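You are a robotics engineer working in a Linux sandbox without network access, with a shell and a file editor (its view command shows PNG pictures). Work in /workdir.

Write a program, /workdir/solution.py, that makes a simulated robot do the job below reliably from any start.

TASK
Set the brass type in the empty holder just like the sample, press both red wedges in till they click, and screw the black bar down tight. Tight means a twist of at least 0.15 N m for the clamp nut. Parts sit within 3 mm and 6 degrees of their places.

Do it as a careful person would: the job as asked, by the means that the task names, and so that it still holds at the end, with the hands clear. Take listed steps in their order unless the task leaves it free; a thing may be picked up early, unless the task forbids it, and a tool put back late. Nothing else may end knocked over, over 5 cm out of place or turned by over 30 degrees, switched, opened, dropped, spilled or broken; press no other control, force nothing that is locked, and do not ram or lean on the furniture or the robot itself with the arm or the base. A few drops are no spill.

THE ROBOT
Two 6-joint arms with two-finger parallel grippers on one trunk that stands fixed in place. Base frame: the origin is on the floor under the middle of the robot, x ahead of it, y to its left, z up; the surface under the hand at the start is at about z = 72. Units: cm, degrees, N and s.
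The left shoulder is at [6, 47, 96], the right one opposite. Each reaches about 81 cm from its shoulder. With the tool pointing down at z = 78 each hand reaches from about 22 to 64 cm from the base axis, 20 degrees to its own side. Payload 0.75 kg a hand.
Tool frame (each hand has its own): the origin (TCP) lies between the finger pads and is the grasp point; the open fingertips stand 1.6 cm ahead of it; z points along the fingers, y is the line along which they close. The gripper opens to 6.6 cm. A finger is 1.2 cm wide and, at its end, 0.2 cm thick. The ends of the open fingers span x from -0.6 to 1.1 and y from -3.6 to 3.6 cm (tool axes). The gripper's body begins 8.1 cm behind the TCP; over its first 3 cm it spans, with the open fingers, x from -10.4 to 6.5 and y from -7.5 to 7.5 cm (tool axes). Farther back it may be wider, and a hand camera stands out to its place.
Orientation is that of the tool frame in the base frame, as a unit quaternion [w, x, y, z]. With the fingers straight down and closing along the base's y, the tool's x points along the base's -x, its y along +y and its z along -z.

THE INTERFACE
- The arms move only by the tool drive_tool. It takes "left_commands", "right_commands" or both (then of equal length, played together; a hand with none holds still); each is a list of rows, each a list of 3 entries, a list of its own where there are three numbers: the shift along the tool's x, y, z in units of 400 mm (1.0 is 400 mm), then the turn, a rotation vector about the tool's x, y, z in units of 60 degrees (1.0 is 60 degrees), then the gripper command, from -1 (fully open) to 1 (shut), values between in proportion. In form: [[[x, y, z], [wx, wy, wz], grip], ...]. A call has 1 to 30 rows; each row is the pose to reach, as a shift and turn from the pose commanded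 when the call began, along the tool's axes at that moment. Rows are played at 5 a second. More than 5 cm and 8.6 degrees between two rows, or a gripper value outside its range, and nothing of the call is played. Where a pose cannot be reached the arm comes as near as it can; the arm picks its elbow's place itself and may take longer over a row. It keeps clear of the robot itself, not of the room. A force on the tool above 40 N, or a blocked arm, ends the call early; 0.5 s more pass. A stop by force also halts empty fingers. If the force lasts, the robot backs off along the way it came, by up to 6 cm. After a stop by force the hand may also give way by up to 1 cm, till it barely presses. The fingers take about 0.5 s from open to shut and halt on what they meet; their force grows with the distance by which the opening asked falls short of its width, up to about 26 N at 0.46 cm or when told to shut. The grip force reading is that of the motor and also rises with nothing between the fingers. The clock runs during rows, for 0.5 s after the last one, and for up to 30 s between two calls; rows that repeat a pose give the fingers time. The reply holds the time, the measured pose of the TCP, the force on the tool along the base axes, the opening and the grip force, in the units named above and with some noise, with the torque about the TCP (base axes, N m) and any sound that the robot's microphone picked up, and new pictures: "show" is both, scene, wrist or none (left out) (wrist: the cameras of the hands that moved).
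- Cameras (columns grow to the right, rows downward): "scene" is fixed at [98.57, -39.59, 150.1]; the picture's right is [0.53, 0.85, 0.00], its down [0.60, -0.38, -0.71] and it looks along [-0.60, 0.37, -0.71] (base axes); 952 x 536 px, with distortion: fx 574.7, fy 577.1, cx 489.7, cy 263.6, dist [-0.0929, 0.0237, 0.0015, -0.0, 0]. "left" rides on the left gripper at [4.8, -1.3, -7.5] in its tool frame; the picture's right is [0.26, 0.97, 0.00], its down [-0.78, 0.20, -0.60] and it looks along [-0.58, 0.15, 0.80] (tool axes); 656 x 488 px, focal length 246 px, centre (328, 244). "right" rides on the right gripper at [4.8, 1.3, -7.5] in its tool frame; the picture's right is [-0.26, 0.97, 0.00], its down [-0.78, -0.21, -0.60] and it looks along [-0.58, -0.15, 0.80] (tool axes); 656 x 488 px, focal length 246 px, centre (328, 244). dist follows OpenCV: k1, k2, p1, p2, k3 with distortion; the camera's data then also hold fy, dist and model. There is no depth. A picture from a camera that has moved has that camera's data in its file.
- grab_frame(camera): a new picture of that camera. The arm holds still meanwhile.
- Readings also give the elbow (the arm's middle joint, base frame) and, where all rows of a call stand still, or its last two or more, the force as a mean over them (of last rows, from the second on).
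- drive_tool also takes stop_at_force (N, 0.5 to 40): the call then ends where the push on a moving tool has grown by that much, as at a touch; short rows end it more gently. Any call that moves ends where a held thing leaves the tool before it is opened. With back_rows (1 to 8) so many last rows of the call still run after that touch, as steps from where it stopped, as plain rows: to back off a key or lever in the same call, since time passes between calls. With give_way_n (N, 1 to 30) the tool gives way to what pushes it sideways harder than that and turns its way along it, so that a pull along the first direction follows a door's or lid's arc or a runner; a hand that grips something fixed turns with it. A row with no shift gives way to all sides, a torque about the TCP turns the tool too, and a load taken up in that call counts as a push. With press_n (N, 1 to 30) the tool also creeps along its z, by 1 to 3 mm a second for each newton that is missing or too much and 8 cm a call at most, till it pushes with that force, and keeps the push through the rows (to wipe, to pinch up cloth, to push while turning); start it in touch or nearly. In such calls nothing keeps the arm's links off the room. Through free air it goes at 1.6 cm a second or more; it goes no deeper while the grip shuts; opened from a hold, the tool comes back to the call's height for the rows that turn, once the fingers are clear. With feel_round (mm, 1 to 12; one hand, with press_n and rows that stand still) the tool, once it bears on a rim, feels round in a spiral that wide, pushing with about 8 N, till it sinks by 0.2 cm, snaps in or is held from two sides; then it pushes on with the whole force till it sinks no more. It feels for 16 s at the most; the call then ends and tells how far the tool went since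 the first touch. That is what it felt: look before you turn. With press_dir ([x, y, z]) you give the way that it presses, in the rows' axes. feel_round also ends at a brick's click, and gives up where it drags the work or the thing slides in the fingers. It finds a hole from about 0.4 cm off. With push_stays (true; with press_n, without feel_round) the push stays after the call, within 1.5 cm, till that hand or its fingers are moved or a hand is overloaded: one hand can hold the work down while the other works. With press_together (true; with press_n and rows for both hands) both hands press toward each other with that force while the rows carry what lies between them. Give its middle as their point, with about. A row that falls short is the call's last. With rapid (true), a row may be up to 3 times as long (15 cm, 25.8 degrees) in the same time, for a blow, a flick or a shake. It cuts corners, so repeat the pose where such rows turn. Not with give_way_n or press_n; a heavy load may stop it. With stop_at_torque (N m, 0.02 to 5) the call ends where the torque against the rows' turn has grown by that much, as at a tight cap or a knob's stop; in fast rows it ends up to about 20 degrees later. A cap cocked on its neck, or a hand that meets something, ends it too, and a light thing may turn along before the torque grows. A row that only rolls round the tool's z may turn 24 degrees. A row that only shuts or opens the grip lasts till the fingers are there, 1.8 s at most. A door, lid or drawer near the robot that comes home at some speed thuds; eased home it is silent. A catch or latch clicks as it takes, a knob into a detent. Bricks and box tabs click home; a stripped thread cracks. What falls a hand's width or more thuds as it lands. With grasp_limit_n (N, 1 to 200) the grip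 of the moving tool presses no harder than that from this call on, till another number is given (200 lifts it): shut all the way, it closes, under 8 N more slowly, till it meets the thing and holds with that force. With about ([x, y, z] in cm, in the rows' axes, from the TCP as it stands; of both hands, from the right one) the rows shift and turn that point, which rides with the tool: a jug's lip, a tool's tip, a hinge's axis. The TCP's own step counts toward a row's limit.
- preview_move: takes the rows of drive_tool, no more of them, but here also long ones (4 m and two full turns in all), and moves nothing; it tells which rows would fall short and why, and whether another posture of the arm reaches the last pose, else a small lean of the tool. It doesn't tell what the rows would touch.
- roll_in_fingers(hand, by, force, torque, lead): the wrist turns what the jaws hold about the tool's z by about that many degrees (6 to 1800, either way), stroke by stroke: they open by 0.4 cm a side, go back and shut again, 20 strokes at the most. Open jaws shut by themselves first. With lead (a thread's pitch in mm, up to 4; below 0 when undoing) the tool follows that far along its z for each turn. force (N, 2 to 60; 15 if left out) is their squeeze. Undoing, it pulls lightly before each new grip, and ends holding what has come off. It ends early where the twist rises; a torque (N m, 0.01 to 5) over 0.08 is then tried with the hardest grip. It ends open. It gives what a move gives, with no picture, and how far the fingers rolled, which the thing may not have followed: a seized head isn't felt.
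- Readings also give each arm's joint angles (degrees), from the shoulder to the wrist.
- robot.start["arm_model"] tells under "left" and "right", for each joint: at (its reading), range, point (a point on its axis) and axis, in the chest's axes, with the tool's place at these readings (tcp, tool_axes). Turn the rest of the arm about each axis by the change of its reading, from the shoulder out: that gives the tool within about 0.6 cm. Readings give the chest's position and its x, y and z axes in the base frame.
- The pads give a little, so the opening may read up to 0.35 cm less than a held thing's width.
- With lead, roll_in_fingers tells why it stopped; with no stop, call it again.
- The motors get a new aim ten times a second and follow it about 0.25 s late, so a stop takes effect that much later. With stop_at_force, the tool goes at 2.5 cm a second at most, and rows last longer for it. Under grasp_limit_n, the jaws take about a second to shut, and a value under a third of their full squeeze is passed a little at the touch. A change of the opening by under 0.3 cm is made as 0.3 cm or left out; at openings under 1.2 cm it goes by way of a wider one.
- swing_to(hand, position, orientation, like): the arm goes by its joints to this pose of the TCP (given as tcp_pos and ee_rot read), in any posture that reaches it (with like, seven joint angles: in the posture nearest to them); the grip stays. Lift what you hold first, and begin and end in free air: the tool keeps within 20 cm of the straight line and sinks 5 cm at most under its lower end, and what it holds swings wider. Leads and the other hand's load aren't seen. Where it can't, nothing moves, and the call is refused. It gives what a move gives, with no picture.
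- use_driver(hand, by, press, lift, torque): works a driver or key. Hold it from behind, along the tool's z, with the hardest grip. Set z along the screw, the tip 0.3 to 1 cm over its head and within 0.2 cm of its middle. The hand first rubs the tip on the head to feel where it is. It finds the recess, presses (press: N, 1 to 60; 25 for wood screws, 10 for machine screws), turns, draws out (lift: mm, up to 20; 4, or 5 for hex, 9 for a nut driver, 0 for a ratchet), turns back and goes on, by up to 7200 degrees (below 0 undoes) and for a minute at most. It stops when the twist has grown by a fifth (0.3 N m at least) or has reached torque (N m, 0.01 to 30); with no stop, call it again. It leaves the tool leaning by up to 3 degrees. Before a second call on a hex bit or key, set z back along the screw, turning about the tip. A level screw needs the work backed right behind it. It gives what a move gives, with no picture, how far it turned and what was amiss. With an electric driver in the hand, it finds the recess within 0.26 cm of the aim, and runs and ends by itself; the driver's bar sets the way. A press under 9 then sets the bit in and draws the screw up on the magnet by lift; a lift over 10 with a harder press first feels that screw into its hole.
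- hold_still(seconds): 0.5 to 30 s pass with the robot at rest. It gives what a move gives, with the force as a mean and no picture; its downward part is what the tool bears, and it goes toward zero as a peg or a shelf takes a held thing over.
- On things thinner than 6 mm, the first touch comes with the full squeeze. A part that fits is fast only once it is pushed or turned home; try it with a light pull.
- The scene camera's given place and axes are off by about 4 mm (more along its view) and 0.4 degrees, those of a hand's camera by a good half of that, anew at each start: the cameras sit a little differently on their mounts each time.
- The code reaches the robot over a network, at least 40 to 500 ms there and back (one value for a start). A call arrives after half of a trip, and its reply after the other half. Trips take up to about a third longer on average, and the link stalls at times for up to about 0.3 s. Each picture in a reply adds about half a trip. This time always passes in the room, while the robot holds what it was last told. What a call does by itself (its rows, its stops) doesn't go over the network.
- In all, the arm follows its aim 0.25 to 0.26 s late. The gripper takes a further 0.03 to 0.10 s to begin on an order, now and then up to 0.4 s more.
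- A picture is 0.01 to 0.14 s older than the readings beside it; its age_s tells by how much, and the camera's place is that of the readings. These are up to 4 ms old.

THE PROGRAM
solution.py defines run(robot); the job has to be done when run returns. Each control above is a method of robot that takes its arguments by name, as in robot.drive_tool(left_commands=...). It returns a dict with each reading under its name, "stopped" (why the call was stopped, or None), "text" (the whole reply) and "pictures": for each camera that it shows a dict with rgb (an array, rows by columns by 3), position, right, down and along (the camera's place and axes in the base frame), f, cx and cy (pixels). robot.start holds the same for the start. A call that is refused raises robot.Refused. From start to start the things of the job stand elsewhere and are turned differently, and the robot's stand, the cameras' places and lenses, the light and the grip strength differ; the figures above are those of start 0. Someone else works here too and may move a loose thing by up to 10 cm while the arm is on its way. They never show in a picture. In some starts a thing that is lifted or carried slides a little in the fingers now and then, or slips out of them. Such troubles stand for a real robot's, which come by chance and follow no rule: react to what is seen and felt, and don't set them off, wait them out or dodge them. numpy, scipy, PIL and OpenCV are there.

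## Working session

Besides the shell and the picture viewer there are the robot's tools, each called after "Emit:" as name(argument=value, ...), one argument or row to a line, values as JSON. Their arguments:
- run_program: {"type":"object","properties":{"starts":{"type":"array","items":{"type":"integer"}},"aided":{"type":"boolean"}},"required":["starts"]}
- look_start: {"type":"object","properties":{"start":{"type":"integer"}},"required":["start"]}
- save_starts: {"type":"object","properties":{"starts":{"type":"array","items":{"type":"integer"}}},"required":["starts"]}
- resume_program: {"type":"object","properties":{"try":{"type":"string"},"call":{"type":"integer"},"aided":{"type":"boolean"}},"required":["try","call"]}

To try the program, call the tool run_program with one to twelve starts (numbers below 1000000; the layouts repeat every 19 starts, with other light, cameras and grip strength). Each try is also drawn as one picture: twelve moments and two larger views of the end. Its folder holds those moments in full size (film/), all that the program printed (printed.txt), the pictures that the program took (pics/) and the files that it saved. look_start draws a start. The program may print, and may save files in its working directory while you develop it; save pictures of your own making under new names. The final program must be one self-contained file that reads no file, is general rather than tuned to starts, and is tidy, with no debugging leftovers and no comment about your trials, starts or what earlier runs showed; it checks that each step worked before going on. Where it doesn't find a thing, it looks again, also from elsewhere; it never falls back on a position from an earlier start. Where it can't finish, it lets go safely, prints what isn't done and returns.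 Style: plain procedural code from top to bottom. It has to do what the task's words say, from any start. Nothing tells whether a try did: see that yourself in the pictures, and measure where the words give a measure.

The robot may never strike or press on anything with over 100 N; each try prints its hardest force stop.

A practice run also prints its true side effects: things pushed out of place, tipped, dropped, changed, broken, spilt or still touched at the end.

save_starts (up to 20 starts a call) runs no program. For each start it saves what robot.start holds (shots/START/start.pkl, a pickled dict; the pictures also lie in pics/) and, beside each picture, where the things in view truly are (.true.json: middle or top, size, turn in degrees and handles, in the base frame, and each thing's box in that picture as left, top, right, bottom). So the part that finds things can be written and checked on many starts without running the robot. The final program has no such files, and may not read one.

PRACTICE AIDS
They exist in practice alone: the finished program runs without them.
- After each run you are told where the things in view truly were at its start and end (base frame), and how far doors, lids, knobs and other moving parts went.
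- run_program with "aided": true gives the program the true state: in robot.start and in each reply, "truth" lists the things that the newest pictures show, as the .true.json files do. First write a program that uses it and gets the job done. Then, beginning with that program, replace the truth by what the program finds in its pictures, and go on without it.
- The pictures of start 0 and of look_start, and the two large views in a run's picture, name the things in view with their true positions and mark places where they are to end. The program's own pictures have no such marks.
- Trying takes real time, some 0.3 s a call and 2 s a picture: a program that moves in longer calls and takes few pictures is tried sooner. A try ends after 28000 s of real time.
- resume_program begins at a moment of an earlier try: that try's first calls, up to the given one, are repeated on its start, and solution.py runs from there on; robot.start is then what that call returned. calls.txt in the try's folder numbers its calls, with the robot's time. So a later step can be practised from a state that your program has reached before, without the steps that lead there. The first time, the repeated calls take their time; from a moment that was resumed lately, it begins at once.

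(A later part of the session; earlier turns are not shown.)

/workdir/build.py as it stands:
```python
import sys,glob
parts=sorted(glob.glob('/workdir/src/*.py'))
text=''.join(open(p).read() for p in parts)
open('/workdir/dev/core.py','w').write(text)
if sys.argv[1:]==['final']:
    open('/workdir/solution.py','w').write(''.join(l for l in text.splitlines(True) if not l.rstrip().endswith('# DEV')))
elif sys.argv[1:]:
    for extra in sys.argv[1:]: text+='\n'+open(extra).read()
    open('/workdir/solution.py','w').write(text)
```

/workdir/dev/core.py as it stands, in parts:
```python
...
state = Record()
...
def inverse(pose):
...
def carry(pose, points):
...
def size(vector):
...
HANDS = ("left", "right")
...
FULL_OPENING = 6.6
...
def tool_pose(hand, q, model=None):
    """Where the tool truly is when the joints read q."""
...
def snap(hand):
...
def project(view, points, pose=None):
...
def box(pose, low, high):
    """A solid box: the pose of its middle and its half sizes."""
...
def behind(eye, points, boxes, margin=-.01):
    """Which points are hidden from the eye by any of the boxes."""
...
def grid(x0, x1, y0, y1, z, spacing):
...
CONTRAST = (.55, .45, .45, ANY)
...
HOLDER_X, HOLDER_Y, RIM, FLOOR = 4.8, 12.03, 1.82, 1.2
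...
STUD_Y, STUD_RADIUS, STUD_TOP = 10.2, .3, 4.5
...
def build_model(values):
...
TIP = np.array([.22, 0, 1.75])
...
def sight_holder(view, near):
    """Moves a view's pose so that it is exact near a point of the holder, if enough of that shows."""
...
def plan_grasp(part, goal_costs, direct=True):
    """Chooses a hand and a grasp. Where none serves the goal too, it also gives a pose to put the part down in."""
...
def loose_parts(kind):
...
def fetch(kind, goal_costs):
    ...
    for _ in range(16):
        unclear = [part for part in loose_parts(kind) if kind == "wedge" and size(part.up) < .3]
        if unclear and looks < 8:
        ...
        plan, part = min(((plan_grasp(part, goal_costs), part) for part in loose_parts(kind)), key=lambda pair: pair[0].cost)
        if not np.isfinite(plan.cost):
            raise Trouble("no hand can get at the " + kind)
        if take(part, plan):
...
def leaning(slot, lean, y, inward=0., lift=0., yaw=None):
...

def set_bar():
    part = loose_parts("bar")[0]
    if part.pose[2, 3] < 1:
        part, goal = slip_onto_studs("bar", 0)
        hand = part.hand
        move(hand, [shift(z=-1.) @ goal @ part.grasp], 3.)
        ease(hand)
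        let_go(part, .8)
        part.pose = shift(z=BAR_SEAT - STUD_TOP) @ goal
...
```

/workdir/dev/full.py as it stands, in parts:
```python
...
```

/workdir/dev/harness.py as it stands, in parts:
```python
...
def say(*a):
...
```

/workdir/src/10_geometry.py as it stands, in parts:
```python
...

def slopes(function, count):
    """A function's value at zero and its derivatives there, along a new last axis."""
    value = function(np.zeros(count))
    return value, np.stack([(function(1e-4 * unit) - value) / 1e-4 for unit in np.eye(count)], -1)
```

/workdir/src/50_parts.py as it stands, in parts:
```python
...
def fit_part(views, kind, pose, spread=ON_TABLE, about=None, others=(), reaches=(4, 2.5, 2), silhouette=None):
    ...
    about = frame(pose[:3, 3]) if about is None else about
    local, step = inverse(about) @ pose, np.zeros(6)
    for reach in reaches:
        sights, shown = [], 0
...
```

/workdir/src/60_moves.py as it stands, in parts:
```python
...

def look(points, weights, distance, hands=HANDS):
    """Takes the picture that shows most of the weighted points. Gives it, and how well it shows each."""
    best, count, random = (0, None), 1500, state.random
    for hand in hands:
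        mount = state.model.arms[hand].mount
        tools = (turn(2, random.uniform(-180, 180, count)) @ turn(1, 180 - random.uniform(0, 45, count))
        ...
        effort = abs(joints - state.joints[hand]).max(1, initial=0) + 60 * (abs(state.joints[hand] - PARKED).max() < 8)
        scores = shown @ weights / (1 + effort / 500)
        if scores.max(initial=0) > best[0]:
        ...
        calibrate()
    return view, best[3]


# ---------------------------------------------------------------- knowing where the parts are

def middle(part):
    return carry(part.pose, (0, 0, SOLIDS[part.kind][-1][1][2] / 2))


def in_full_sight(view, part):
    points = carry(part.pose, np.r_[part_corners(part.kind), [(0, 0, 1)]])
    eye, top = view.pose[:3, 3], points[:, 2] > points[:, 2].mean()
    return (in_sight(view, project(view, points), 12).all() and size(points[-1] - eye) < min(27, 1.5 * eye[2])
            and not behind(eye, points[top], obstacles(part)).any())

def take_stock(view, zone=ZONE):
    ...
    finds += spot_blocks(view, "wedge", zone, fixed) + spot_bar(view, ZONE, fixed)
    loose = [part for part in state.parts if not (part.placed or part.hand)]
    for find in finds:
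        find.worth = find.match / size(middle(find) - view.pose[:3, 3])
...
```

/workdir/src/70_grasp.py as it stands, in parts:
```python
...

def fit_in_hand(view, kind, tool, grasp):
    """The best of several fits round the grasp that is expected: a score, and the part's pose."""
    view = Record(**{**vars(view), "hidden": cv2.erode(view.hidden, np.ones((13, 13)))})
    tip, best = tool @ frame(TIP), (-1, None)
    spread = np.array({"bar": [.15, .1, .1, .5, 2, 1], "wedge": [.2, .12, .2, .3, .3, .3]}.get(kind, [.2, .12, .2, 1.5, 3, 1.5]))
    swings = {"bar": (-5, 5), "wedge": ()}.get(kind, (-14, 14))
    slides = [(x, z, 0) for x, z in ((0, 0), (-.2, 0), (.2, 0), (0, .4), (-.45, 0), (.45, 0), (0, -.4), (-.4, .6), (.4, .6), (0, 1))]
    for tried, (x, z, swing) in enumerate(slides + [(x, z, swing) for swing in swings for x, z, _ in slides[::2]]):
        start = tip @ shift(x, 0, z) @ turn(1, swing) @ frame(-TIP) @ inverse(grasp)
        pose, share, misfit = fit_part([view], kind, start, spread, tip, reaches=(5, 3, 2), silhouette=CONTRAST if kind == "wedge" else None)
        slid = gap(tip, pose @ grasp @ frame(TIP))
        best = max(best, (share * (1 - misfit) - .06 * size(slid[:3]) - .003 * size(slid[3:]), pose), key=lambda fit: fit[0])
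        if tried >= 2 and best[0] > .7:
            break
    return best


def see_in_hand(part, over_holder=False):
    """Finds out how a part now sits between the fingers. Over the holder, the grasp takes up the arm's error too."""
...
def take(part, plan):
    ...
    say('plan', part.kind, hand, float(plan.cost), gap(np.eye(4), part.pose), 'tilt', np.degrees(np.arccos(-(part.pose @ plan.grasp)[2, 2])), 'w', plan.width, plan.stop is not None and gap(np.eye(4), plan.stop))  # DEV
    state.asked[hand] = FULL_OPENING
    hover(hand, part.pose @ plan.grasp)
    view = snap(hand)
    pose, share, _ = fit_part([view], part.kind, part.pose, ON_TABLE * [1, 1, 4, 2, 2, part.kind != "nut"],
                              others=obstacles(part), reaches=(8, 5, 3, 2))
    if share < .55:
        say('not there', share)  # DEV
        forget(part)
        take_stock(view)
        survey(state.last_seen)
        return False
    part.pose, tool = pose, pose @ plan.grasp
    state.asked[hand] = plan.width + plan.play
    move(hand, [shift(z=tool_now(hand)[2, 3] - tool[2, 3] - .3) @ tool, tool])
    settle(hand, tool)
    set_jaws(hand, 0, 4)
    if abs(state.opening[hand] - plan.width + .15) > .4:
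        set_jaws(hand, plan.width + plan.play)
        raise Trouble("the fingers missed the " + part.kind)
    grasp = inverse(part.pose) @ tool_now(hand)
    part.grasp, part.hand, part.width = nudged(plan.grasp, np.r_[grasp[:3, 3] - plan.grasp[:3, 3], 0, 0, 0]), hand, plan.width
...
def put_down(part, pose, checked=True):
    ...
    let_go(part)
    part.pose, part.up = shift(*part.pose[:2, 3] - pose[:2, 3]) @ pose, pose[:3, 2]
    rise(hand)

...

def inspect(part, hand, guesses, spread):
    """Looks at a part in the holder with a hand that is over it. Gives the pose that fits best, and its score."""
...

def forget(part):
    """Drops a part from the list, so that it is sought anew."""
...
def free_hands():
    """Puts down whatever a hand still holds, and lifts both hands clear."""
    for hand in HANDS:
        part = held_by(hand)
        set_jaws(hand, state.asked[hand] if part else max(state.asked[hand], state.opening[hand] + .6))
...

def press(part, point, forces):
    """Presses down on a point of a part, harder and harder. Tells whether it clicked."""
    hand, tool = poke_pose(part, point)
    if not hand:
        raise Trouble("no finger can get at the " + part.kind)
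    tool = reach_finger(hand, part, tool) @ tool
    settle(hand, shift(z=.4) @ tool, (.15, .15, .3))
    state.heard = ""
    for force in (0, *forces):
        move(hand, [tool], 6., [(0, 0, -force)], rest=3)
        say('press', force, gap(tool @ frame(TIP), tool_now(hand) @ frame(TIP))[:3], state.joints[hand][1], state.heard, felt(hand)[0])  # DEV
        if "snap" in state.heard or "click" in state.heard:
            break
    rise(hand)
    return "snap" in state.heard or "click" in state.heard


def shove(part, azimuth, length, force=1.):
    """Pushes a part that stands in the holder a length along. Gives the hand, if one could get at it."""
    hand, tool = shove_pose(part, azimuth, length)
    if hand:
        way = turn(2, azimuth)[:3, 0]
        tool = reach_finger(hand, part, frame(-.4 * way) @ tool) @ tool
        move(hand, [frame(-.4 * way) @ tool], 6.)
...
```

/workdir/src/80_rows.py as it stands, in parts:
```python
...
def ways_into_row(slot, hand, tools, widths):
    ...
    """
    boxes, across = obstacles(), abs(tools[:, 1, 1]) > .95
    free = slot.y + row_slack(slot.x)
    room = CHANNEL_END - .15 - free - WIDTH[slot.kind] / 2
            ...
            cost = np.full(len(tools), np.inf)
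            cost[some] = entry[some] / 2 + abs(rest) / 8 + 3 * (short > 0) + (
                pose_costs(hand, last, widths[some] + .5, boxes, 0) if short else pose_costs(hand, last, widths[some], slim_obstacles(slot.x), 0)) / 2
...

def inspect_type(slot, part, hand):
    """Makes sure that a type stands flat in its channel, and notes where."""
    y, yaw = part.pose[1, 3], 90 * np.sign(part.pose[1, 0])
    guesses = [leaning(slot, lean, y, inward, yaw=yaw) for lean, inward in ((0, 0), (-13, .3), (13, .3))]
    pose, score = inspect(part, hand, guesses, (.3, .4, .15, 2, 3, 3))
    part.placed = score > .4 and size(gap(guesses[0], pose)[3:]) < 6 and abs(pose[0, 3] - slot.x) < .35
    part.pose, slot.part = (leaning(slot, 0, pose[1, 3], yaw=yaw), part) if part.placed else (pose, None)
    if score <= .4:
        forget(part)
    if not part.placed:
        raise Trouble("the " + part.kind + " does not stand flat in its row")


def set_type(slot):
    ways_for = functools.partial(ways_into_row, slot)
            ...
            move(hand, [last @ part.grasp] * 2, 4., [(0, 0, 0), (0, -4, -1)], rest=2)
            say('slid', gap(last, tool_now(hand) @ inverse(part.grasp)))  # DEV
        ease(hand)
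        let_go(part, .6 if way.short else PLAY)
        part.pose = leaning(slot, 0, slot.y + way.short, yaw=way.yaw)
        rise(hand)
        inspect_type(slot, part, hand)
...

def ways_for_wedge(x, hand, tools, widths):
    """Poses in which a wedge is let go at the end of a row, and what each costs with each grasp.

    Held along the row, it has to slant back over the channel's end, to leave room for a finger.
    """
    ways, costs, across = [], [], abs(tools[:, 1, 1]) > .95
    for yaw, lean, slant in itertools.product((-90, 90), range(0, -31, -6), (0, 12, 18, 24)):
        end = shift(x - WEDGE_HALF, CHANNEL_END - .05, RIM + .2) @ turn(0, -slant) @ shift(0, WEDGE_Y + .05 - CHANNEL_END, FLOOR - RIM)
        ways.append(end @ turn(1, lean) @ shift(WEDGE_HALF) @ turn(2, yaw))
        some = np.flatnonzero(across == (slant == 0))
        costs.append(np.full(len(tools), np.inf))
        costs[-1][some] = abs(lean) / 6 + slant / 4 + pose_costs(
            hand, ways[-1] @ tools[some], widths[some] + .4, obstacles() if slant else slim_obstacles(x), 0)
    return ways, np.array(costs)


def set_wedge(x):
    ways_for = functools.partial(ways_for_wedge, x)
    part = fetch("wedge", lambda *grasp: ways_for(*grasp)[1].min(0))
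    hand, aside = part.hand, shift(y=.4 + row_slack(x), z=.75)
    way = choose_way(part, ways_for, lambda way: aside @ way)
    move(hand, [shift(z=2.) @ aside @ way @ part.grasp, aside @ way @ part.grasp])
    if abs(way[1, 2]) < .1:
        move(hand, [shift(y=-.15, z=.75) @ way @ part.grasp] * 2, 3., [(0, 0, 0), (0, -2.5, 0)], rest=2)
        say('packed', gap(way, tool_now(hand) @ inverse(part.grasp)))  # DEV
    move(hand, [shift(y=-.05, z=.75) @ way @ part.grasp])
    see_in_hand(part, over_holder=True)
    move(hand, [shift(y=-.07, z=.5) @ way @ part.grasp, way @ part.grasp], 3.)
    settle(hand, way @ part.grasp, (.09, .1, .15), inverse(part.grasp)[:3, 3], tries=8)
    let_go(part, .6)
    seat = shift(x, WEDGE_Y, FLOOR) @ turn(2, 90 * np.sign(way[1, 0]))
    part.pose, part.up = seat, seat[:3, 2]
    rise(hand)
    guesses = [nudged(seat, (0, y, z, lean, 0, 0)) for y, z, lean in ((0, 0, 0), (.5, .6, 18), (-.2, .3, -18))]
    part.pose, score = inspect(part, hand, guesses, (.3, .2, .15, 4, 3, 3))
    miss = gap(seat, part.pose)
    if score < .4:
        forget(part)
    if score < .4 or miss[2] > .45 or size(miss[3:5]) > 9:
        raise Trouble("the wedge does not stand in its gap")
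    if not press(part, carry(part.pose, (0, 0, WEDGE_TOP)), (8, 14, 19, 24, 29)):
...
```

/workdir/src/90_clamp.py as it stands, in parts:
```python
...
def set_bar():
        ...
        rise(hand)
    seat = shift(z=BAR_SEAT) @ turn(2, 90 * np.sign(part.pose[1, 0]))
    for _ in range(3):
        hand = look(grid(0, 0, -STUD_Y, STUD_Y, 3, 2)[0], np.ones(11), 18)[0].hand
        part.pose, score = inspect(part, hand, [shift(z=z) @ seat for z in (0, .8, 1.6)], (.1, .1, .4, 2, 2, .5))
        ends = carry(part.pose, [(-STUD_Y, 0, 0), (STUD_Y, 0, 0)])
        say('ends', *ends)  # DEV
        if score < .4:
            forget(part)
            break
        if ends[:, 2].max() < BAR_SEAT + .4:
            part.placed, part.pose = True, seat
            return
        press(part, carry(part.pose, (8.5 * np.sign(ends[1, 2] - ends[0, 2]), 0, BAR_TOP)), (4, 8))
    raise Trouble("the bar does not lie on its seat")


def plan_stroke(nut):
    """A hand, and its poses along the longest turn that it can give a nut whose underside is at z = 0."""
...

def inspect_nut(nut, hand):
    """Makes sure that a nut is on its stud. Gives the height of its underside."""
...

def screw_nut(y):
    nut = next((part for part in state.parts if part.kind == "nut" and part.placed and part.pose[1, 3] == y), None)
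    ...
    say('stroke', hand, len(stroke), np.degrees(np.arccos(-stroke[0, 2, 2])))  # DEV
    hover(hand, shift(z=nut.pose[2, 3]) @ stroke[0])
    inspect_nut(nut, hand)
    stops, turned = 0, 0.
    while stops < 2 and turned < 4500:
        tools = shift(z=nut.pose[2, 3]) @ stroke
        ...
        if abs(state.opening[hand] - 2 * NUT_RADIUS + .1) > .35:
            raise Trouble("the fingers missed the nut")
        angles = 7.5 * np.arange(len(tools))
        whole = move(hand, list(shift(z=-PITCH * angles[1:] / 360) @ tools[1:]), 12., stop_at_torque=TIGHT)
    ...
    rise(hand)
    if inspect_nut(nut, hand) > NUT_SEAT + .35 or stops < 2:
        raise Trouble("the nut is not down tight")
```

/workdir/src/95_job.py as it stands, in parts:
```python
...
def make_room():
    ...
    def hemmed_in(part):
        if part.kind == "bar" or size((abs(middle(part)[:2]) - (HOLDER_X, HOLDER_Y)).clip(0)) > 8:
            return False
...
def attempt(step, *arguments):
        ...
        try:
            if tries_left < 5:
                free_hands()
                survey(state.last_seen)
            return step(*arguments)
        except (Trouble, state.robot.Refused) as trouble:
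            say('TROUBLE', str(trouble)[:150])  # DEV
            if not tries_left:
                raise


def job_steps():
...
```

```bash
cd /workdir && python build.py >/dev/null; for r in "030_start1 133" "030_start5 26" "030_start5 40" "030_start5 226" "031_start0 51" "031_start0 206" "031_start14 48"; do set -- $r; echo == $r; ./s.sh $1 | grep -B1 -A2 "^ *$2 .*not there" | sed 's/\[ /[/g; s/ \]/]/g; s/\b0\././g' | cut -c1-130; done; cat > dev/t38.py <<'E'
from lg import *
core.say=lambda *a:None
ims=[]
for run,n,p in (('031_start6',62,(2.54,-3.9,3)),('031_start6',215,(-2.54,1.4,3)),('031_start14',166,(2.54,-.3,3))):
    L=openlog(run);v=at(L,n);sight_holder.__globals__['state'].parts=[]
    sl=min(state.slots,key=lambda s:size(np.array([s.x,s.y])-p[:2]));print(sl.kind,sl.y)
    ims.append(overlay(v,sl.kind,[leaning(sl,0,sl.y)],project(v,np.array(p)),66,3))
sheet(ims,3)
E
cd dev && python t38.py
```

```text
== 030_start1 133
 130 315.7 plan W right .87 [-8.45 3.73 -. .09 .01 -70.69] tilt 15.05 w 2.0 False
 133 327.2 not there .22
 133 327.2 plan W right .69 [-14.29 3.45 . .01 -.01 -63.21] tilt 7.5 w 2.0 False
 136 339.0 settled 0 [-.03 -.08 -.06]
== 030_start5 26
 23 57.8 plan K left 5.86 [3.9 27.63 -. -.08 .05 175.87] tilt .06 w 2.1 [-13. . . . . -75.]
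 26 67.7 not there .04
 26 67.7 plan K left 5.95 [8.72 34.38 -. -.09 -.04 174.39] tilt .06 w 2.1 [-13. . . . . -75.]
 29 75.7 settled 0 [-.17 -.01 -.04]
== 030_start5 40
 37 95.9 plan K right 2.57 [-13.01 .08 . . . -75.] tilt 37.5 w 2.0 False
 40 107.4 not there .36
 40 107.4 plan K right 2.58 [-12.65 .16 -. .07 .03 -75.97] tilt 37.56 w 2.0 False
 44 113.9 settled 1 [-.03 -. .11]
== 030_start5 226
 224 479.1 plan flower left .89 [-5.4 33.55 -. . -.01 175.71] tilt 7.5 w 2.0 False
 226 485.2 not there .48
 226 485.2 plan flower left .85 [-5.44 33.63 -. -.02 -.01 57.07] tilt 7.5 w 2.0 False
 229 494.9 settled 0 [-.04 -.01 .08]
== 031_start0 51
 48 106.6 plan K right 1.41 [-8.9 2.07 . -. -. -90.] tilt 30.0 w 2.0 False
 51 116.3 not there .34
 51 116.3 plan K right 1.41 [-8.58 1.66 . .02 -.02 -90.23] tilt 30.0 w 2.0 False
 54 121.6 settled 0 [-.11 -.07 .12]
== 031_start0 206
 204 382.0 plan R left 2.04 [-13.08 -2.46 . -.01 . -93.55] tilt 30.0 w 2.0 False
 206 385.4 not there .19
 206 385.4 missing R
 208 391.2 missing R
== 031_start14 48
 46 117.9 plan K right 5.46 [-12.78 5.17 . .05 .01 -128.65] tilt 37.54 w 2.0 False
 48 125.0 not there .08
 48 125.0 missing K
 50 128.9 plan K right 4.05 [-14.83 11.41 -. .01 .16 -128.3] tilt 37.56 w 2.0 False
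E -3.9599999999999995
M 1.4400000000000004
P -0.3100000000000005
```

View /workdir/v/m.png

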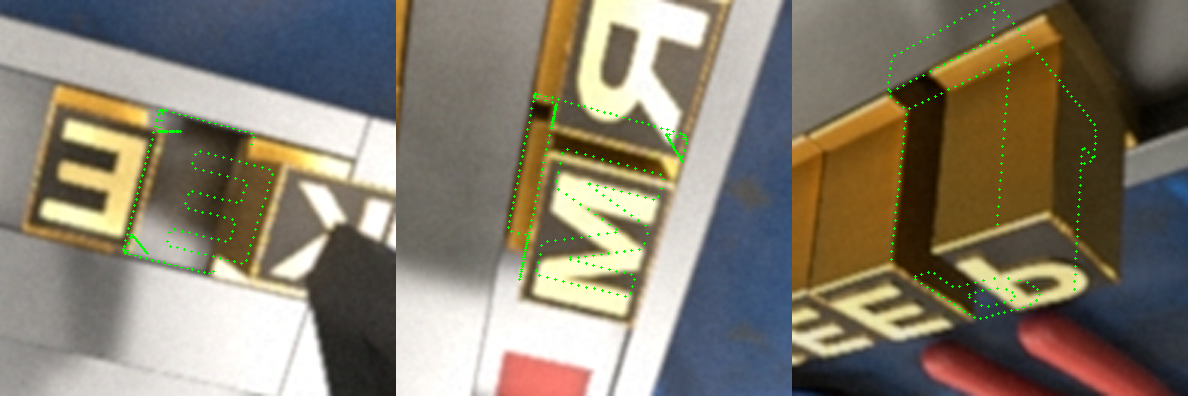

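```bash
cd /workdir && ./s.sh 031_start6 | awk '($1>=48 && $1<=62) || ($1>=200 && $1<=215)' | grep -v "cpu\|checkp" | sed 's/\[ /[/g; s/ \]/]/g; s/\b0\././g' | cut -c1-150; cd dev; cat > t39.py <<'E'
from lg import *
L=openlog('031_start6')
for e in L:
    if 55<=e['n']<=62 or 208<=e['n']<=215:
        h=e['moved'][0];state.model=build_model(e['values']);state.load=e['load']
        t=[t for t in e.get('truth',[]) if t['centre'][2]>73.9 and abs(t['centre'][0]-state.site[0,3])<9 and 'type' in t['name']]
        print(e['n'],e['rows'],carry(tool_pose(h,e['q'][h]),TIP),e[h+'_width'],e[h+'_ft_force'],[(x['name'][-8:],carry(inverse(state.site),x['centre']).round(1).tolist()) for x in t][-2:])
E
python t39.py | cut -c1-190
```

```text
 48 119.3 holder .99 [.04 -.04 -.04 .06 .27 .08]
 48 119.3 inspected K [.25 .03 .04 .29 -5.07 .46] 1.0 .1
 48 119.3 STEP 3 setting the E
 48 119.3 plan E left 5.04 [-14.04 36.22 -. .02 .01 -2.86] tilt 22.52 w 1.8 False
 51 129.5 settled 0 [-.03 -.01 .06]
 55 137.5 in hand E .44 1.72 [-.01 -.04 -.03 -1.72 .55 -.53]
 55 137.5 holder 1.0 [-.01 -.04 .06 .05 .11 -.15]
 55 137.5 way 7 (yaw=(-90.0), lean=-16, start=(-2.625478480311786), rest=np.int64(0), short=(1.3345215196882134)) 4.47
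 57 141.7 down [-.08 .24 -.04 .07 -.07 .07] 1.72 63.64
 62 147.7 holder .97 [-.02 .01 -. .08 .11 .04]
 62 147.7 inspected E [.07 .28 .25 2.6 -2.49 -.32] .44 .43
 62 147.7 TROUBLE the E does not stand flat in its row
 200 412.0 holder .99 [-. .02 -.01 -.12 .09 -.08]
 200 412.0 inspected R [.05 -.01 -.01 -.46 -.41 .34] .93 .21
 200 412.0 STEP 11 setting the M
 200 412.0 plan M left .83 [-1.71 37.51 . .02 .04 -166.82] tilt 7.48 w 2.0 False
 203 419.5 settled 0 [-. -.06 .12]
 207 427.7 in hand M .66 1.95 [-.02 -. .06 -.41 .31 -.49]
 207 427.7 holder 1.0 [-.01 -.05 .04 -.04 -. -.]
 207 427.7 way 0 (yaw=(-90.0), lean=-16, start=(2.0400000000000005), rest=np.int64(0), short=0) .82
 209 432.0 down [-.02 .22 -.06 .21 -.16 -.1] 1.95 52.48
 210 433.8 slid [-.01 .07 .19 .25 -.05 .08]
 215 439.6 holder .99 [. -.02 -.02 .22 .12 -.]
 215 439.6 inspected M [-.01 .14 .46 -.17 6.99 -1.36] .51 .37
 215 439.6 TROUBLE the M does not stand flat in its row
55 1 [ 2.48 -2.22  8.45] 1.72 [-1.7, 3.4, -0.4] [('r k type', [3.0, -5.9, 2.9]), ('r e type', [3.1, -2.1, 8.2])]
56 5 [ 2.61 -2.31  3.89] 1.72 [-1.8, 2.6, -0.6] [('r k type', [3.0, -5.9, 2.9]), ('r e type', [3.2, -2.2, 3.6])]
57 7 [ 2.47 -2.1   3.12] 1.72 [-1.1, 2.4, 0.2] [('r k type', [3.0, -5.9, 2.9]), ('r e type', [3.0, -2.0, 2.9])]
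58 1 [ 2.47 -2.07  3.11] 1.72 [3.7, -4.8, 0.9] [('r k type', [3.0, -5.9, 2.9]), ('r e type', [3.0, -2.0, 2.9])]
59 3 [ 2.39 -1.93  3.11] 2.42 [-0.5, -0.3, -0.9] [('r k type', [3.0, -5.9, 2.9]), ('r e type', [3.0, -2.0, 2.9])]
60 4 [ 2.29 -1.84  5.89] 2.42 [0.4, -2.2, -0.9] [('r k type', [3.0, -5.9, 2.9]), ('r e type', [3.0, -1.9, 2.9])]
61 2 [ 2.32 -1.84  6.  ] 6.59 [0.1, -0.1, -0.7] [('r k type', [3.0, -5.9, 2.9]), ('r e type', [3.0, -1.9, 2.9])]
62 1 [ 2.32 -1.85  6.04] 6.59 [-0.1, -0.1, -1.5] [('r k type', [3.0, -5.9, 2.9]), ('r e type', [3.0, -1.9, 2.9])]
208 5 [-2.33  2.    3.49] 1.95 [0.1, 0.0, -1.0] [('r r type', [-2.0, -0.8, 2.9]), ('r m type', [-1.8, 2.0, 3.4])]
209 7 [-2.57  2.17  2.92] 1.95 [-0.7, 1.6, -0.4] [('r r type', [-2.0, -0.8, 2.9]), ('r m type', [-2.1, 2.2, 2.9])]
210 6 [-2.56  1.41  3.18] 1.95 [-0.3, 6.5, -0.2] [('r r type', [-2.0, -0.9, 2.9]), ('r m type', [-2.1, 1.4, 3.1])]
211 1 [-2.59  1.53  2.95] 1.95 [5.0, -3.2, -1.4] [('r r type', [-2.0, -0.8, 2.9]), ('r m type', [-2.1, 1.6, 2.9])]
212 3 [-2.71  1.77  2.93] 3.35 [0.9, -0.1, -0.3] [('r r type', [-2.0, -0.8, 2.9]), ('r m type', [-2.1, 1.8, 2.9])]
213 4 [-2.71  1.89  6.03] 3.35 [-0.3, 0.1, -1.6] [('r r type', [-2.0, -0.8, 2.9]), ('r m type', [-2.1, 1.8, 2.9])]
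214 2 [-2.66  1.75  6.11] 6.59 [1.5, -2.1, -0.8] [('r r type', [-2.0, -0.8, 2.9]), ('r m type', [-2.1, 1.8, 2.9])]
215 1 [-2.66  1.75  6.13] 6.59 [1.3, -1.8, -0.7] [('r r type', [-2.0, -0.8, 2.9]), ('r m type', [-2.1, 1.8, 2.9])]
```

```bash
cd /workdir && cp -r src /tmp/src_v1 && python - <<'E'
import re
def sub(path, old, new, count=1):
    s=open(path).read(); assert old in s, (path, old[:60]); open(path,'w').write(s.replace(old,new,count))
def between(path, start, end, new):
    s=open(path).read(); i=s.index(start); j=s.index(end,i) if end else len(s); open(path,'w').write(s[:i]+new+s[j:])

sub('src/10_geometry.py','def slopes(','def unit(vector):\n    return vector / (size(vector)[..., None] + 1e-9)\n\n\ndef slopes(')
sub('src/10_geometry.py','(function(1e-4 * unit) - value) / 1e-4 for unit in','(function(1e-4 * way) - value) / 1e-4 for way in')
p='src/60_moves.py'
sub(p,'def look(points, weights, distance, hands=HANDS):','def look(points, weights, distance, favour=lambda eyes: 1):')
sub(p,'    for hand in hands:\n        mount','    for hand in HANDS:\n        mount')
sub(p,'scores = shown @ weights / (1 + effort / 500)','scores = shown @ weights * favour(cameras[:, :3, 3]) / (1 + effort / 500)')
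sub(p,'''    return view, best[3]

''','''    return view, best[3]


def look_closely(place, views, others):
    """Takes a picture of a place by the holder, past the other things and from another side than some views."""
    def favour(eyes):
        apart = [size(unit(eyes - place) - unit(view.pose[:3, 3] - place)) for view in views]
        return np.min([np.full(len(eyes), .7)] + apart, 0) * np.where(behind(place, eyes, others, .1), .2, 1)

    view = look(place[None], np.ones(1), 16, favour)[0]
    sight_holder(view, place)
    return view

''')
sub(p,'''    loose = [part for part in state.parts if not (part.placed or part.hand)]
    for find in finds:''','''    finds = [find for find in finds if beside_holder(find) > .6]
    loose = [part for part in state.parts if not (part.placed or part.hand) and beside_holder(part) > 0]
    for find in finds:''')
sub(p,'''def in_full_sight(''','''def beside_holder(part):
    return size((abs(middle(part)[:2]) - (HOLDER_X, HOLDER_Y)).clip(0))


def in_full_sight(''')
sub('src/95_job.py','size((abs(middle(part)[:2]) - (HOLDER_X, HOLDER_Y)).clip(0)) > 8','beside_holder(part) > 8')

p='src/70_grasp.py'
between(p,'def fit_in_hand(','def see_in_hand(','''def fit_in_hand(view, kind, tool, grasp):
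    """The best of several fits round the grasp that is expected: a score, and the part's pose."""
    view = Record(**{**vars(view), "hidden": cv2.erode(view.hidden, np.ones((13, 13)))})
    tip, best = tool @ frame(TIP), (-1, None)
    spread, swings, doubt = {"bar": ([.15, .1, .1, .5, 2, 1], (-5, 5), .06), "nut": ([.2, .12, .12, .5, .7, .5], (), .12),
                             "wedge": ([.15, .1, .08, .3, .3, .3], (), .3)}.get(kind, ([.2, .12, .2, 1.5, 3, 1.5], (-14, 14), .1))
    slides = [(x, z, 0) for x, z in ((0, 0), (-.2, 0), (.2, 0), (0, .4), (-.45, 0), (.45, 0), (0, -.4), (-.4, .6), (.4, .6), (0, 1))]
    for tried, (x, z, swing) in enumerate(slides + [(x, z, swing) for swing in swings for x, z, _ in slides[::2]]):
        start = tip @ shift(x, 0, z) @ turn(1, swing) @ frame(-TIP) @ inverse(grasp)
        pose, share, misfit = fit_part([view], kind, start, spread, tip, reaches=(5, 3, 2), silhouette=CONTRAST if kind == "wedge" else None)
        slid = gap(tip, pose @ grasp @ frame(TIP))
        best = max(best, (share * (1 - misfit) - doubt * size(slid[:3]) - .003 * size(slid[3:]), pose), key=lambda fit: fit[0])
        if tried >= 2 and best[0] > .7:
            break
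    return best


''')
sub('src/50_parts.py','    local, step = inverse(about) @ pose, np.zeros(6)\n','    local, step, spread = inverse(about) @ pose, np.zeros(6), np.array(spread)\n')
between(p,'    pose, share, _ = fit_part([view], part.kind, part.pose, ON_TABLE * [1, 1, 4','    state.asked[hand] = plan.width + plan.play','''    pose, share, _ = fit_part([view], part.kind, part.pose, ON_TABLE * [1, 1, 4, 2, 2, part.kind != "nut"],
                              others=obstacles(part), reaches=(12, 8, 5, 3, 2))
    just_found = not beside_holder(part) or state.last_seen is not None and size(middle(part) - state.last_seen) < .4
    if share < .55 and not just_found:
        say('not there', share)  # DEV
        forget(part)
        take_stock(view)
        survey(state.last_seen)
        return False
    part.pose, state.last_seen = pose if share > .55 else part.pose, None
    tool = part.pose @ plan.grasp
''')
sub(p,'''        set_jaws(hand, plan.width + plan.play)
        raise Trouble("the fingers missed''','''        set_jaws(hand, plan.width + plan.play)
        forget(part)
        raise Trouble("the fingers missed''')
sub(p,'@ pose, pose[:3, 2]\n','@ pose, pose[:3, 2] * size(part.up)\n')
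between(p,'def inspect(','def forget(','''def best_fit(views, part, guesses, spread):
    """The score and the pose of the best fit of a part in the holder, out of several guesses."""
    fits = [fit_part(views, part.kind, guess, spread, others=obstacles(part), reaches=(10, 6, 3, 2),
                     silhouette=None if part.kind == "wedge" else CONTRAST) for guess in guesses]
    return max(((share * (1 - misfit), pose) for pose, share, misfit in fits), key=lambda fit: fit[0])


def inspect(part, hand, seats, play, mishaps):
    """Tells whether a part has one of its proper poses in the holder, within a play, and notes its pose.

    The hand that is over it looks first. In doubt, it is looked at from two more sides.
    """
    set_jaws(hand, FULL_OPENING, 2)
    views = [snap(hand)]
    sight_holder(views[0], part.pose[:3, 3])
    for enough in (.6, .55, .4):
        seated, astray = best_fit(views[-2:], part, seats, play), best_fit(views[-2:], part, mishaps, (.3, .4, .2, 4, 4, 4))
        say('inspected', part.kind, seated[0], gap(seats[0], seated[1])[:3], astray[0], gap(seats[0], astray[1]).round(1))  # DEV
        if seated[0] > max(enough, astray[0] - .1):
            part.pose = seated[1]
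            return True
        if len(views) < 3:
            views.append(look_closely(middle(part) + (0, 0, 1), views[1:], obstacles(part)))
    part.pose = astray[1]
    if astray[0] < .45:
        forget(part)
    return False


''')
between(p,'def press(','def shove(','''def press(part, point, forces):
    """Presses straight down on a point of a part, with one force after another. Tells whether it clicked."""
    hand, tool = poke_pose(part, point)
    if not hand:
        raise Trouble("no finger can get at the " + part.kind)
    tool = reach_finger(hand, part, tool) @ tool
    settle(hand, shift(z=.3) @ tool, (.1, .1, .3))
    state.heard, push, clicked = "", np.zeros(3), False
    for force in forces:
        push[2] = -force
        move(hand, [tool], 6., [push], rest=2)
        miss = carry(tool, TIP) - carry(tool_now(hand), TIP)
        say('press', force, -miss, push[:2], state.joints[hand][1], state.heard)  # DEV
        clicked = "snap" in state.heard or "click" in state.heard
        if clicked or miss[2] > 1:
            break
        push = (push + 4 * miss).clip(-5, 5)
    move(hand, [shift(z=.5) @ tool_now(hand)], 3.)
    rise(hand)
    return hand, clicked


''')

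p='src/80_rows.py'
sub(p,'''    boxes, across = obstacles(), abs(tools[:, 1, 1]) > .95
    free''','''    boxes, across, along = obstacles(), abs(tools[:, 1, 1]) > .95, abs(tools[:, 0, 1]) > .95
    free''')
sub(p,'abs(rest) / 8 + 3 * (short > 0) + (','abs(rest) / 8 + 3 * (short > 0) + 5 * along[some] + (')
between(p,'def inspect_type(','def set_type(','''def inspect_type(slot, part, hand):
    """Makes sure that a type stands flat in its channel, the right way round, and notes where."""
    y, yaw = part.pose[1, 3], 90 * np.sign(part.pose[1, 0])
    seats = [leaning(slot, 0, y + step, .06, yaw=yaw) for step in (0, .5, -.5, 1., 1.6)]
    mishaps = [leaning(slot, lean, y + step, .3, yaw=yaw) for lean in (-14, 14) for step in (0, .6)]
    mishaps += [seats[0] @ turn(2, 180)] * (part.kind not in ("flower", "S")) + [shift(x, 0, RIM - FLOOR) @ seats[0] for x in (-.4, .4)]
    part.placed = inspect(part, hand, seats, (.06, .4, .03, .5, .5, 1.2), mishaps)
    slot.part = part if part.placed else None
    if not part.placed:
        raise Trouble("the " + part.kind + " does not stand flat in its row")
    part.pose = leaning(slot, 0, part.pose[1, 3], yaw=yaw)


''')
sub(p,'''            say('slid', gap(last, tool_now(hand) @ inverse(part.grasp)))  # DEV
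        ease(hand)
''','''            say('slid', gap(last, tool_now(hand) @ inverse(part.grasp)))  # DEV
        move(hand, [tool_now(hand)], 4., [(0, 0, -.5) if way.short else (0, -1, -.5)], rest=0)
''')
sub(p,'''        let_go(part, .6 if way.short else PLAY)
        part.pose = leaning(slot, 0, slot.y + way.short, yaw=way.yaw)
''','''        let_go(part, .6 if way.short else PLAY)
        part.pose = leaning(slot, 0, part.pose[1, 3], yaw=way.yaw)
''')
between(p,'def ways_for_wedge(',None,'''def ways_for_wedge(x, hand, tools, widths):
    """Poses in which a wedge, held across the row, is let go in its gap, and what each costs with each grasp."""
    boxes = obstacles() + [box(shift(x, WEDGE_Y - 1, FLOOR), (-1.5, -2, 1), (1.5, 0, BODY_TOP))]
    ways, costs, across = [], [], np.flatnonzero(abs(tools[:, 1, 1]) > .95)
    for yaw, lean in itertools.product((-90, 90), range(0, -31, -6)):
        ways.append(shift(x - WEDGE_HALF, WEDGE_Y, FLOOR + .2) @ turn(1, lean) @ shift(WEDGE_HALF) @ turn(2, yaw))
        costs.append(np.full(len(tools), np.inf))
        costs[-1][across] = abs(lean) / 6 + pose_costs(hand, ways[-1] @ tools[across], widths[across] + .4, boxes, 0)
    return ways, np.array(costs)


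def set_wedge(x):
    """Packs a row with a wedge, stands the wedge in the gap behind it and presses it home."""
    ways_for = functools.partial(ways_for_wedge, x)
    part = fetch("wedge", lambda *grasp: ways_for(*grasp)[1].min(0))
    hand, aside = part.hand, shift(y=.4 + row_slack(x), z=.8)
    way = choose_way(part, ways_for, lambda way: aside @ way)
    move(hand, [shift(z=2.) @ aside @ way @ part.grasp, aside @ way @ part.grasp])
    move(hand, [shift(y=-.2, z=.8) @ way @ part.grasp] * 2, 3., [(0, 0, 0), (0, -3, 0)], rest=2)
    say('packed', gap(way, tool_now(hand) @ inverse(part.grasp)))  # DEV
    touch = gap(way, tool_now(hand) @ inverse(part.grasp))[1]
    tool = shift(y=np.clip(touch + .1, -.35, .2)) @ way @ part.grasp
    move(hand, [shift(z=.7) @ tool, tool], 3., [(0, -1, 0), (0, -.5, -1)])
    settle(hand, tool, (.09, .2, .15), inverse(part.grasp)[:3, 3], tries=8)
    let_go(part, .6)
    part.pose = seat = shift(x, WEDGE_Y, FLOOR) @ turn(2, 90 * np.sign(way[1, 0]))
    rise(hand)
    mishaps = [nudged(seat, (0, y, z, lean, 0, 0)) @ flip for flip in (np.eye(4), UPSIDE_DOWN)
               for y, z, lean in ((0, 0, 0), (.5, .6, 18), (.4, .6, 0), (-.2, .3, -18))]
    for _ in range(2):
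        hand, part.placed = press(part, carry(part.pose, (0, 0, WEDGE_TOP)), (3, 7, 11, 15, 18, 20, 20, 22, 22, 25, 25, 28))
        if part.placed or not inspect(part, hand, [seat], (.2, .1, .08, 2, 2, 2), mishaps):
            break
    part.up = part.pose[:3, 2]
    if not part.placed:
        raise Trouble("the wedge did not click")
    part.pose = seat
    for slot in state.slots:
        if slot.x == x:
            slot.part.pose[1, 3] = slot.y
''')

p='src/90_clamp.py'
between(p,'    seat = shift(z=BAR_SEAT)','def plan_stroke','''    seat = shift(z=BAR_SEAT) @ turn(2, 90 * np.sign(part.pose[1, 0]))
    mishaps = [shift(z=z) @ seat @ turn(1, slope) for z, slope in ((.8, 0), (1.6, 0), (2.6, 0), (.8, -4), (.8, 4), (1.4, -7), (1.4, 7))]
    for _ in range(3):
        hand = look(grid(0, 0, -STUD_Y, STUD_Y, 3, 2)[0], np.ones(11), 18)[0].hand
        part.placed = inspect(part, hand, [seat], (.06, .06, .08, .3, .3, .3), mishaps)
        if part.placed or missing() or abs(part.pose[:2, 3]).max() > .4:
            break
        press(part, carry(part.pose, (8.5 * np.sign(part.pose[2, 0]), 0, BAR_TOP)), (4, 8))
    if not part.placed:
        raise Trouble("the bar does not lie on its seat")
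    part.pose = seat


''')
between(p,'def inspect_nut(','def screw_nut','')
sub(p,'''    hover(hand, shift(z=nut.pose[2, 3]) @ stroke[0])
    inspect_nut(nut, hand)
    stops, turned = 0, 0.
''','''    state.asked[hand] = FULL_OPENING
    hover(hand, shift(z=nut.pose[2, 3]) @ stroke[0])
    sight_holder(snap(hand), nut.pose[:3, 3])
    stops, turned = 0, 0.
''')
sub(p,'''            raise Trouble("the fingers missed the nut")
''','''            set_jaws(hand, 2 * NUT_RADIUS + 1)
            raise Trouble("the fingers missed the nut")
''')
sub(p,'''    if inspect_nut(nut, hand) > NUT_SEAT + .35 or stops < 2:
''','''    if stops < 2 or nut.pose[2, 3] > NUT_SEAT + .25:
''')
sub('src/95_job.py','''        try:
            if tries_left < 5:
                free_hands()
                survey(state.last_seen)
            return step(*arguments)
        except (Trouble, state.robot.Refused) as trouble:
            say('TROUBLE', str(trouble)[:150])  # DEV
            if not tries_left:
                raise
''','''        try:
            if tries_left < 5:
                free_hands()
                survey(state.last_seen)
            return step(*arguments)
        except (Trouble, state.robot.Refused) as trouble:
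            say('TROUBLE', str(trouble)[:150])  # DEV
            if not tries_left or "not to be found" in str(trouble):
                raise
''')
E
python build.py; cat dev/t36.py dev/t24.py
```

```text
from t24 import *
for n in map(int,sys.argv[1:]):
    load(n);line='%2d'%n;state.slots=slots();fill()
    for x in (ROW_X,-ROW_X):
        p=min((p for p in state.parts if p.kind=='wedge' and not p.placed),key=lambda p:taking_costs(p,grasps('wedge')).min())
        c,pl=chain(p,lambda h,t,w:ways_for_wedge(x,h,t,w)[1].min(0));line+=' W:'+c;p.hand=pl.hand
        ways,costs=ways_for_wedge(x,pl.hand,pl.grasp[None],np.array([pl.width]));w=ways[costs.argmin()];p.hand=None
        line+='[w%.1f lean%d slant%d q%.0f]'%(pl.width,np.degrees(np.arcsin(w[0,2])),np.degrees(np.arcsin(w[1,2])),joints_for(pl.hand,w@pl.grasp)[1])
        p.placed=True;p.pose=shift(x,WEDGE_Y,FLOOR)@turn(2,90);t0=time.time()
        h,t=poke_pose(p,carry(p.pose,(0,0,WEDGE_TOP)))
        line+='{%s t%d q%.1f %.0fs}'%(h[0],np.degrees(np.arccos(-t[2,2])),joints_for(h,t)[1],time.time()-t0) if h else '{X}'
    p=loose_parts('bar')[0];c,pl=chain(p,lambda h,t,w:ways_onto_studs('bar',0,h,t,w)[1].min(0));line+=' B:'+c+'[%.1f]'%abs(pl.grasp[1,1]);p.placed=True;p.pose=shift(z=BAR_SEAT)@turn(2,90)
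    for y in (-STUD_Y,STUD_Y):
        p=min(loose_parts('nut'),key=lambda p:taking_costs(p,grasps('nut')).min())
        c,pl=chain(p,lambda h,t,w:ways_onto_studs('nut',y,h,t,w)[1].min(0));line+=' N:'+c;p.placed=True;p.pose=shift(0,y,3.48)
        h,st=plan_stroke(p);line+='{%s %d}'%(h[0],7.5*(len(st)-1))
    print(line,flush=True)
from layouts import *
core.say=lambda *a:None
def chain(p,goal,direct=True):
    out='';pose=p.pose
    for i in range(4):
        t0=time.time();pl=plan_grasp(p,goal,direct);direct=True
        out+='%s%.0f%s%s%s>'%(pl.hand[0],pl.cost,'R'*(pl.play<1),'D'*int(p.kind in GLYPHS and abs(pl.grasp[:2,1]).max()<.95),'(%.0fs)'%(time.time()-t0)*(time.time()-t0>8))
        if pl.stop is None: break
        p.pose=pl.stop
    return out[:-1],pl
if __name__=='__main__':
  for n in map(int,sys.argv[1:]):
    load(n);line='%2d %s'%(n,nudged(state.site,state.values[:6])[:2,3].round(1));state.slots=slots()
    for s in state.slots[:6]:
        p=next(p for p in state.parts if p.kind==s.kind and not p.placed)
        c,pl=chain(p,lambda h,t,w:ways_into_row(s,h,t,w)[1].min(0));line+=' '+s.kind[0]+':'+c;p.hand=pl.hand
        ways,costs=ways_into_row(s,pl.hand,pl.grasp[None],np.array([pl.width]));w=ways[costs.argmin()];p.hand=None
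        line+='[%d,%d,%.1f q%.0f]'%(w.lean,w.rest,w.short,joints_for(pl.hand,leaning(s,w.rest,s.y+w.short,yaw=w.yaw)@pl.grasp)[1])
        p.placed=True;s.part=p
        if w.short:
            p.pose=leaning(s,0,s.y+w.short);t0=time.time()
            h,t=shove_pose(p,-90,w.short)
            if h:
                i=abs(state.debug[2]-t).sum((1,2)).argmin()
                line+='{%s h%.1f s%.1f q%.0f %.0fs}'%(h[0],state.debug[0][i],state.debug[1][i],joints_for(h,t)[1],time.time()-t0)
            else: line+='{X}'
        p.pose=leaning(s,0,s.y)
    print(line,flush=True)
```

```bash
cd /workdir && cat > tools/ed.py <<'E'
def sub(path, old, new, count=1):
    path='/workdir/src/'+[f for f in __import__('os').listdir('/workdir/src') if f.startswith(str(path))][0]
    s=open(path).read(); assert old in s, (path, old[:60]); open(path,'w').write(s.replace(old,new,count))
def between(path, start, end, new):
    path='/workdir/src/'+[f for f in __import__('os').listdir('/workdir/src') if f.startswith(str(path))][0]
    s=open(path).read(); i=s.index(start); j=s.index(end,i) if end else len(s); open(path,'w').write(s[:i]+new+s[j:])
E
cd tools && python - <<'E'
from ed import *
sub(70,'def press(part, point, forces):\n    """Presses straight down on a point of a part, with one force after another. Tells whether it clicked."""',
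 'def press(part, point, forces, drag=(0, 0, 0)):\n    """Presses down on a point of a part with one force after another, and steers it aside by a drag.\n\n    Gives the hand, and whether there was a click.\n    """')
sub(70,'miss = carry(tool, TIP) - carry(tool_now(hand), TIP)','miss = carry(tool, TIP) + drag - carry(tool_now(hand), TIP)')
sub(80,'''        hand, part.placed = press(part, carry(part.pose, (0, 0, WEDGE_TOP)), (3, 7, 11, 15, 18, 20, 20, 22, 22, 25, 25, 28))
''','''        top = carry(part.pose, (0, 0, WEDGE_TOP))
        hand, part.placed = press(part, top, (3, 7, 11, 15, 18, 20, 20, 22, 22, 25, 25, 28), ((x, WEDGE_Y, 0) - top) * (1, 1, 0))
''')
sub(80,'''    part.up = part.pose[:3, 2]
    if not part.placed:
''','''    if not part.placed:
        part.up = np.zeros(3)
''')
between(70,'        unclear = [part for part in loose_parts','        if not np.isfinite(plan.cost):\n            raise Trouble("no hand can get at','''        unclear = [part for part in loose_parts(kind) if kind == "wedge" and size(part.up) < .3 and looks < 8]
        if unclear and beside_holder(unclear[0]):
            take_stock(look(middle(unclear[0])[None], np.ones(1), 16)[0])
            survey(middle(unclear[0]))
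            looks += 1
            continue
        plans = [(plan_grasp(part, goal_costs, direct=not unclear), part) for part in loose_parts(kind)]
        plan, part = min(plans, key=lambda pair: pair[0].cost)
''')
between(90,'def set_bar():','    seat = shift(z=BAR_SEAT)','''def set_bar():
    part, goal = slip_onto_studs("bar", 0)
    hand = part.hand
    move(hand, [shift(z=-1.) @ goal @ part.grasp], 3.)
    ease(hand)
    let_go(part, .8)
    rise(hand)
''')
sub(90,'    seat = shift(z=BAR_SEAT) @ turn(2, 90 * np.sign(part.pose[1, 0]))','    part.pose = seat = shift(z=BAR_SEAT - STUD_TOP) @ goal')
E
cd .. && python build.py && cd dev && sed -i "s/line+='\[w%.1f lean%d slant%d q%.0f\]'%(pl.width,np.degrees(np.arcsin(w\[0,2\])),np.degrees(np.arcsin(w\[1,2\])),/line+='[lean%d q%.0f]'%(np.degrees(np.arcsin(w[0,2])),/" t36.py && (timeout 550 python t36.py 3 9 14 16 > /tmp/a.txt 2>&1 & timeout 550 python t36.py 13 18 0 1 6 > /tmp/b.txt 2>&1; wait; cat /tmp/a.txt /tmp/b.txt)
```

```text
 3 W:l11>l8[lean-24 q64]{l t45 q61.5 0s} W:l8>l4[lean-6 q64]{l t29 q59.9 0s} B:r1[0.0] N:r1{r 135} N:r5{l 67}
 9 W:l13>l10[lean-29 q65]{l t52 q64.3 0s} W:l9>l5[lean-12 q64]{l t37 q59.9 0s} B:r2[0.0] N:r1{r 135} N:r8>l2{l 67}
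14 W:l10>l6[lean-12 q66]{l t37 q59.1 0s} W:l7>l3[lean0 q63]{l t22 q58.4 0s} B:r6[0.5] N:r1{r 97} N:l1{l 105}
16 W:l7[lean-18 q62]{l t37 q59.6 0s} W:r6>l3[lean0 q63]{l t22 q58.8 0s} B:r6[0.5] N:r1{r 105} N:r6>l2{l 105}
13 W:l13>l9[lean-24 q65]{l t52 q61.7 0s} W:l9>l4[lean-6 q65]{l t37 q58.9 0s} B:r2[0.0] N:r1{r 135} N:r6>l2{l 60}
18 W:r13>l8[lean-29 q65]{l t52 q63.7 0s} W:l7[lean-12 q64]{l t37 q60.2 0s} B:r1[0.0] N:r1{r 135} N:r6>l2{l 67}
 0 W:l6[lean0 q62]{l t22 q58.0 0s} W:r20R>l6>l2[lean0 q52]{l t15 q54.9 0s} B:r1[0.0] N:r1{r 157} N:r5{l 150}
 1 W:l3[lean0 q54]{l t22 q53.0 0s} W:r6>l1[lean0 q55]{l t15 q50.5 0s} B:r1[0.0] N:r1{r 157} N:l1{l 157}
 6 W:l4[lean0 q49]{l t15 q51.8 0s} W:l8>l3[lean0 q43]{l t15 q46.2 0s} B:l1[0.0] N:r1{r 157} N:r7>l1{l 157}
```

```bash
cd /workdir && python build.py dev/harness.py dev/full.py
```

```text
(no output)
```

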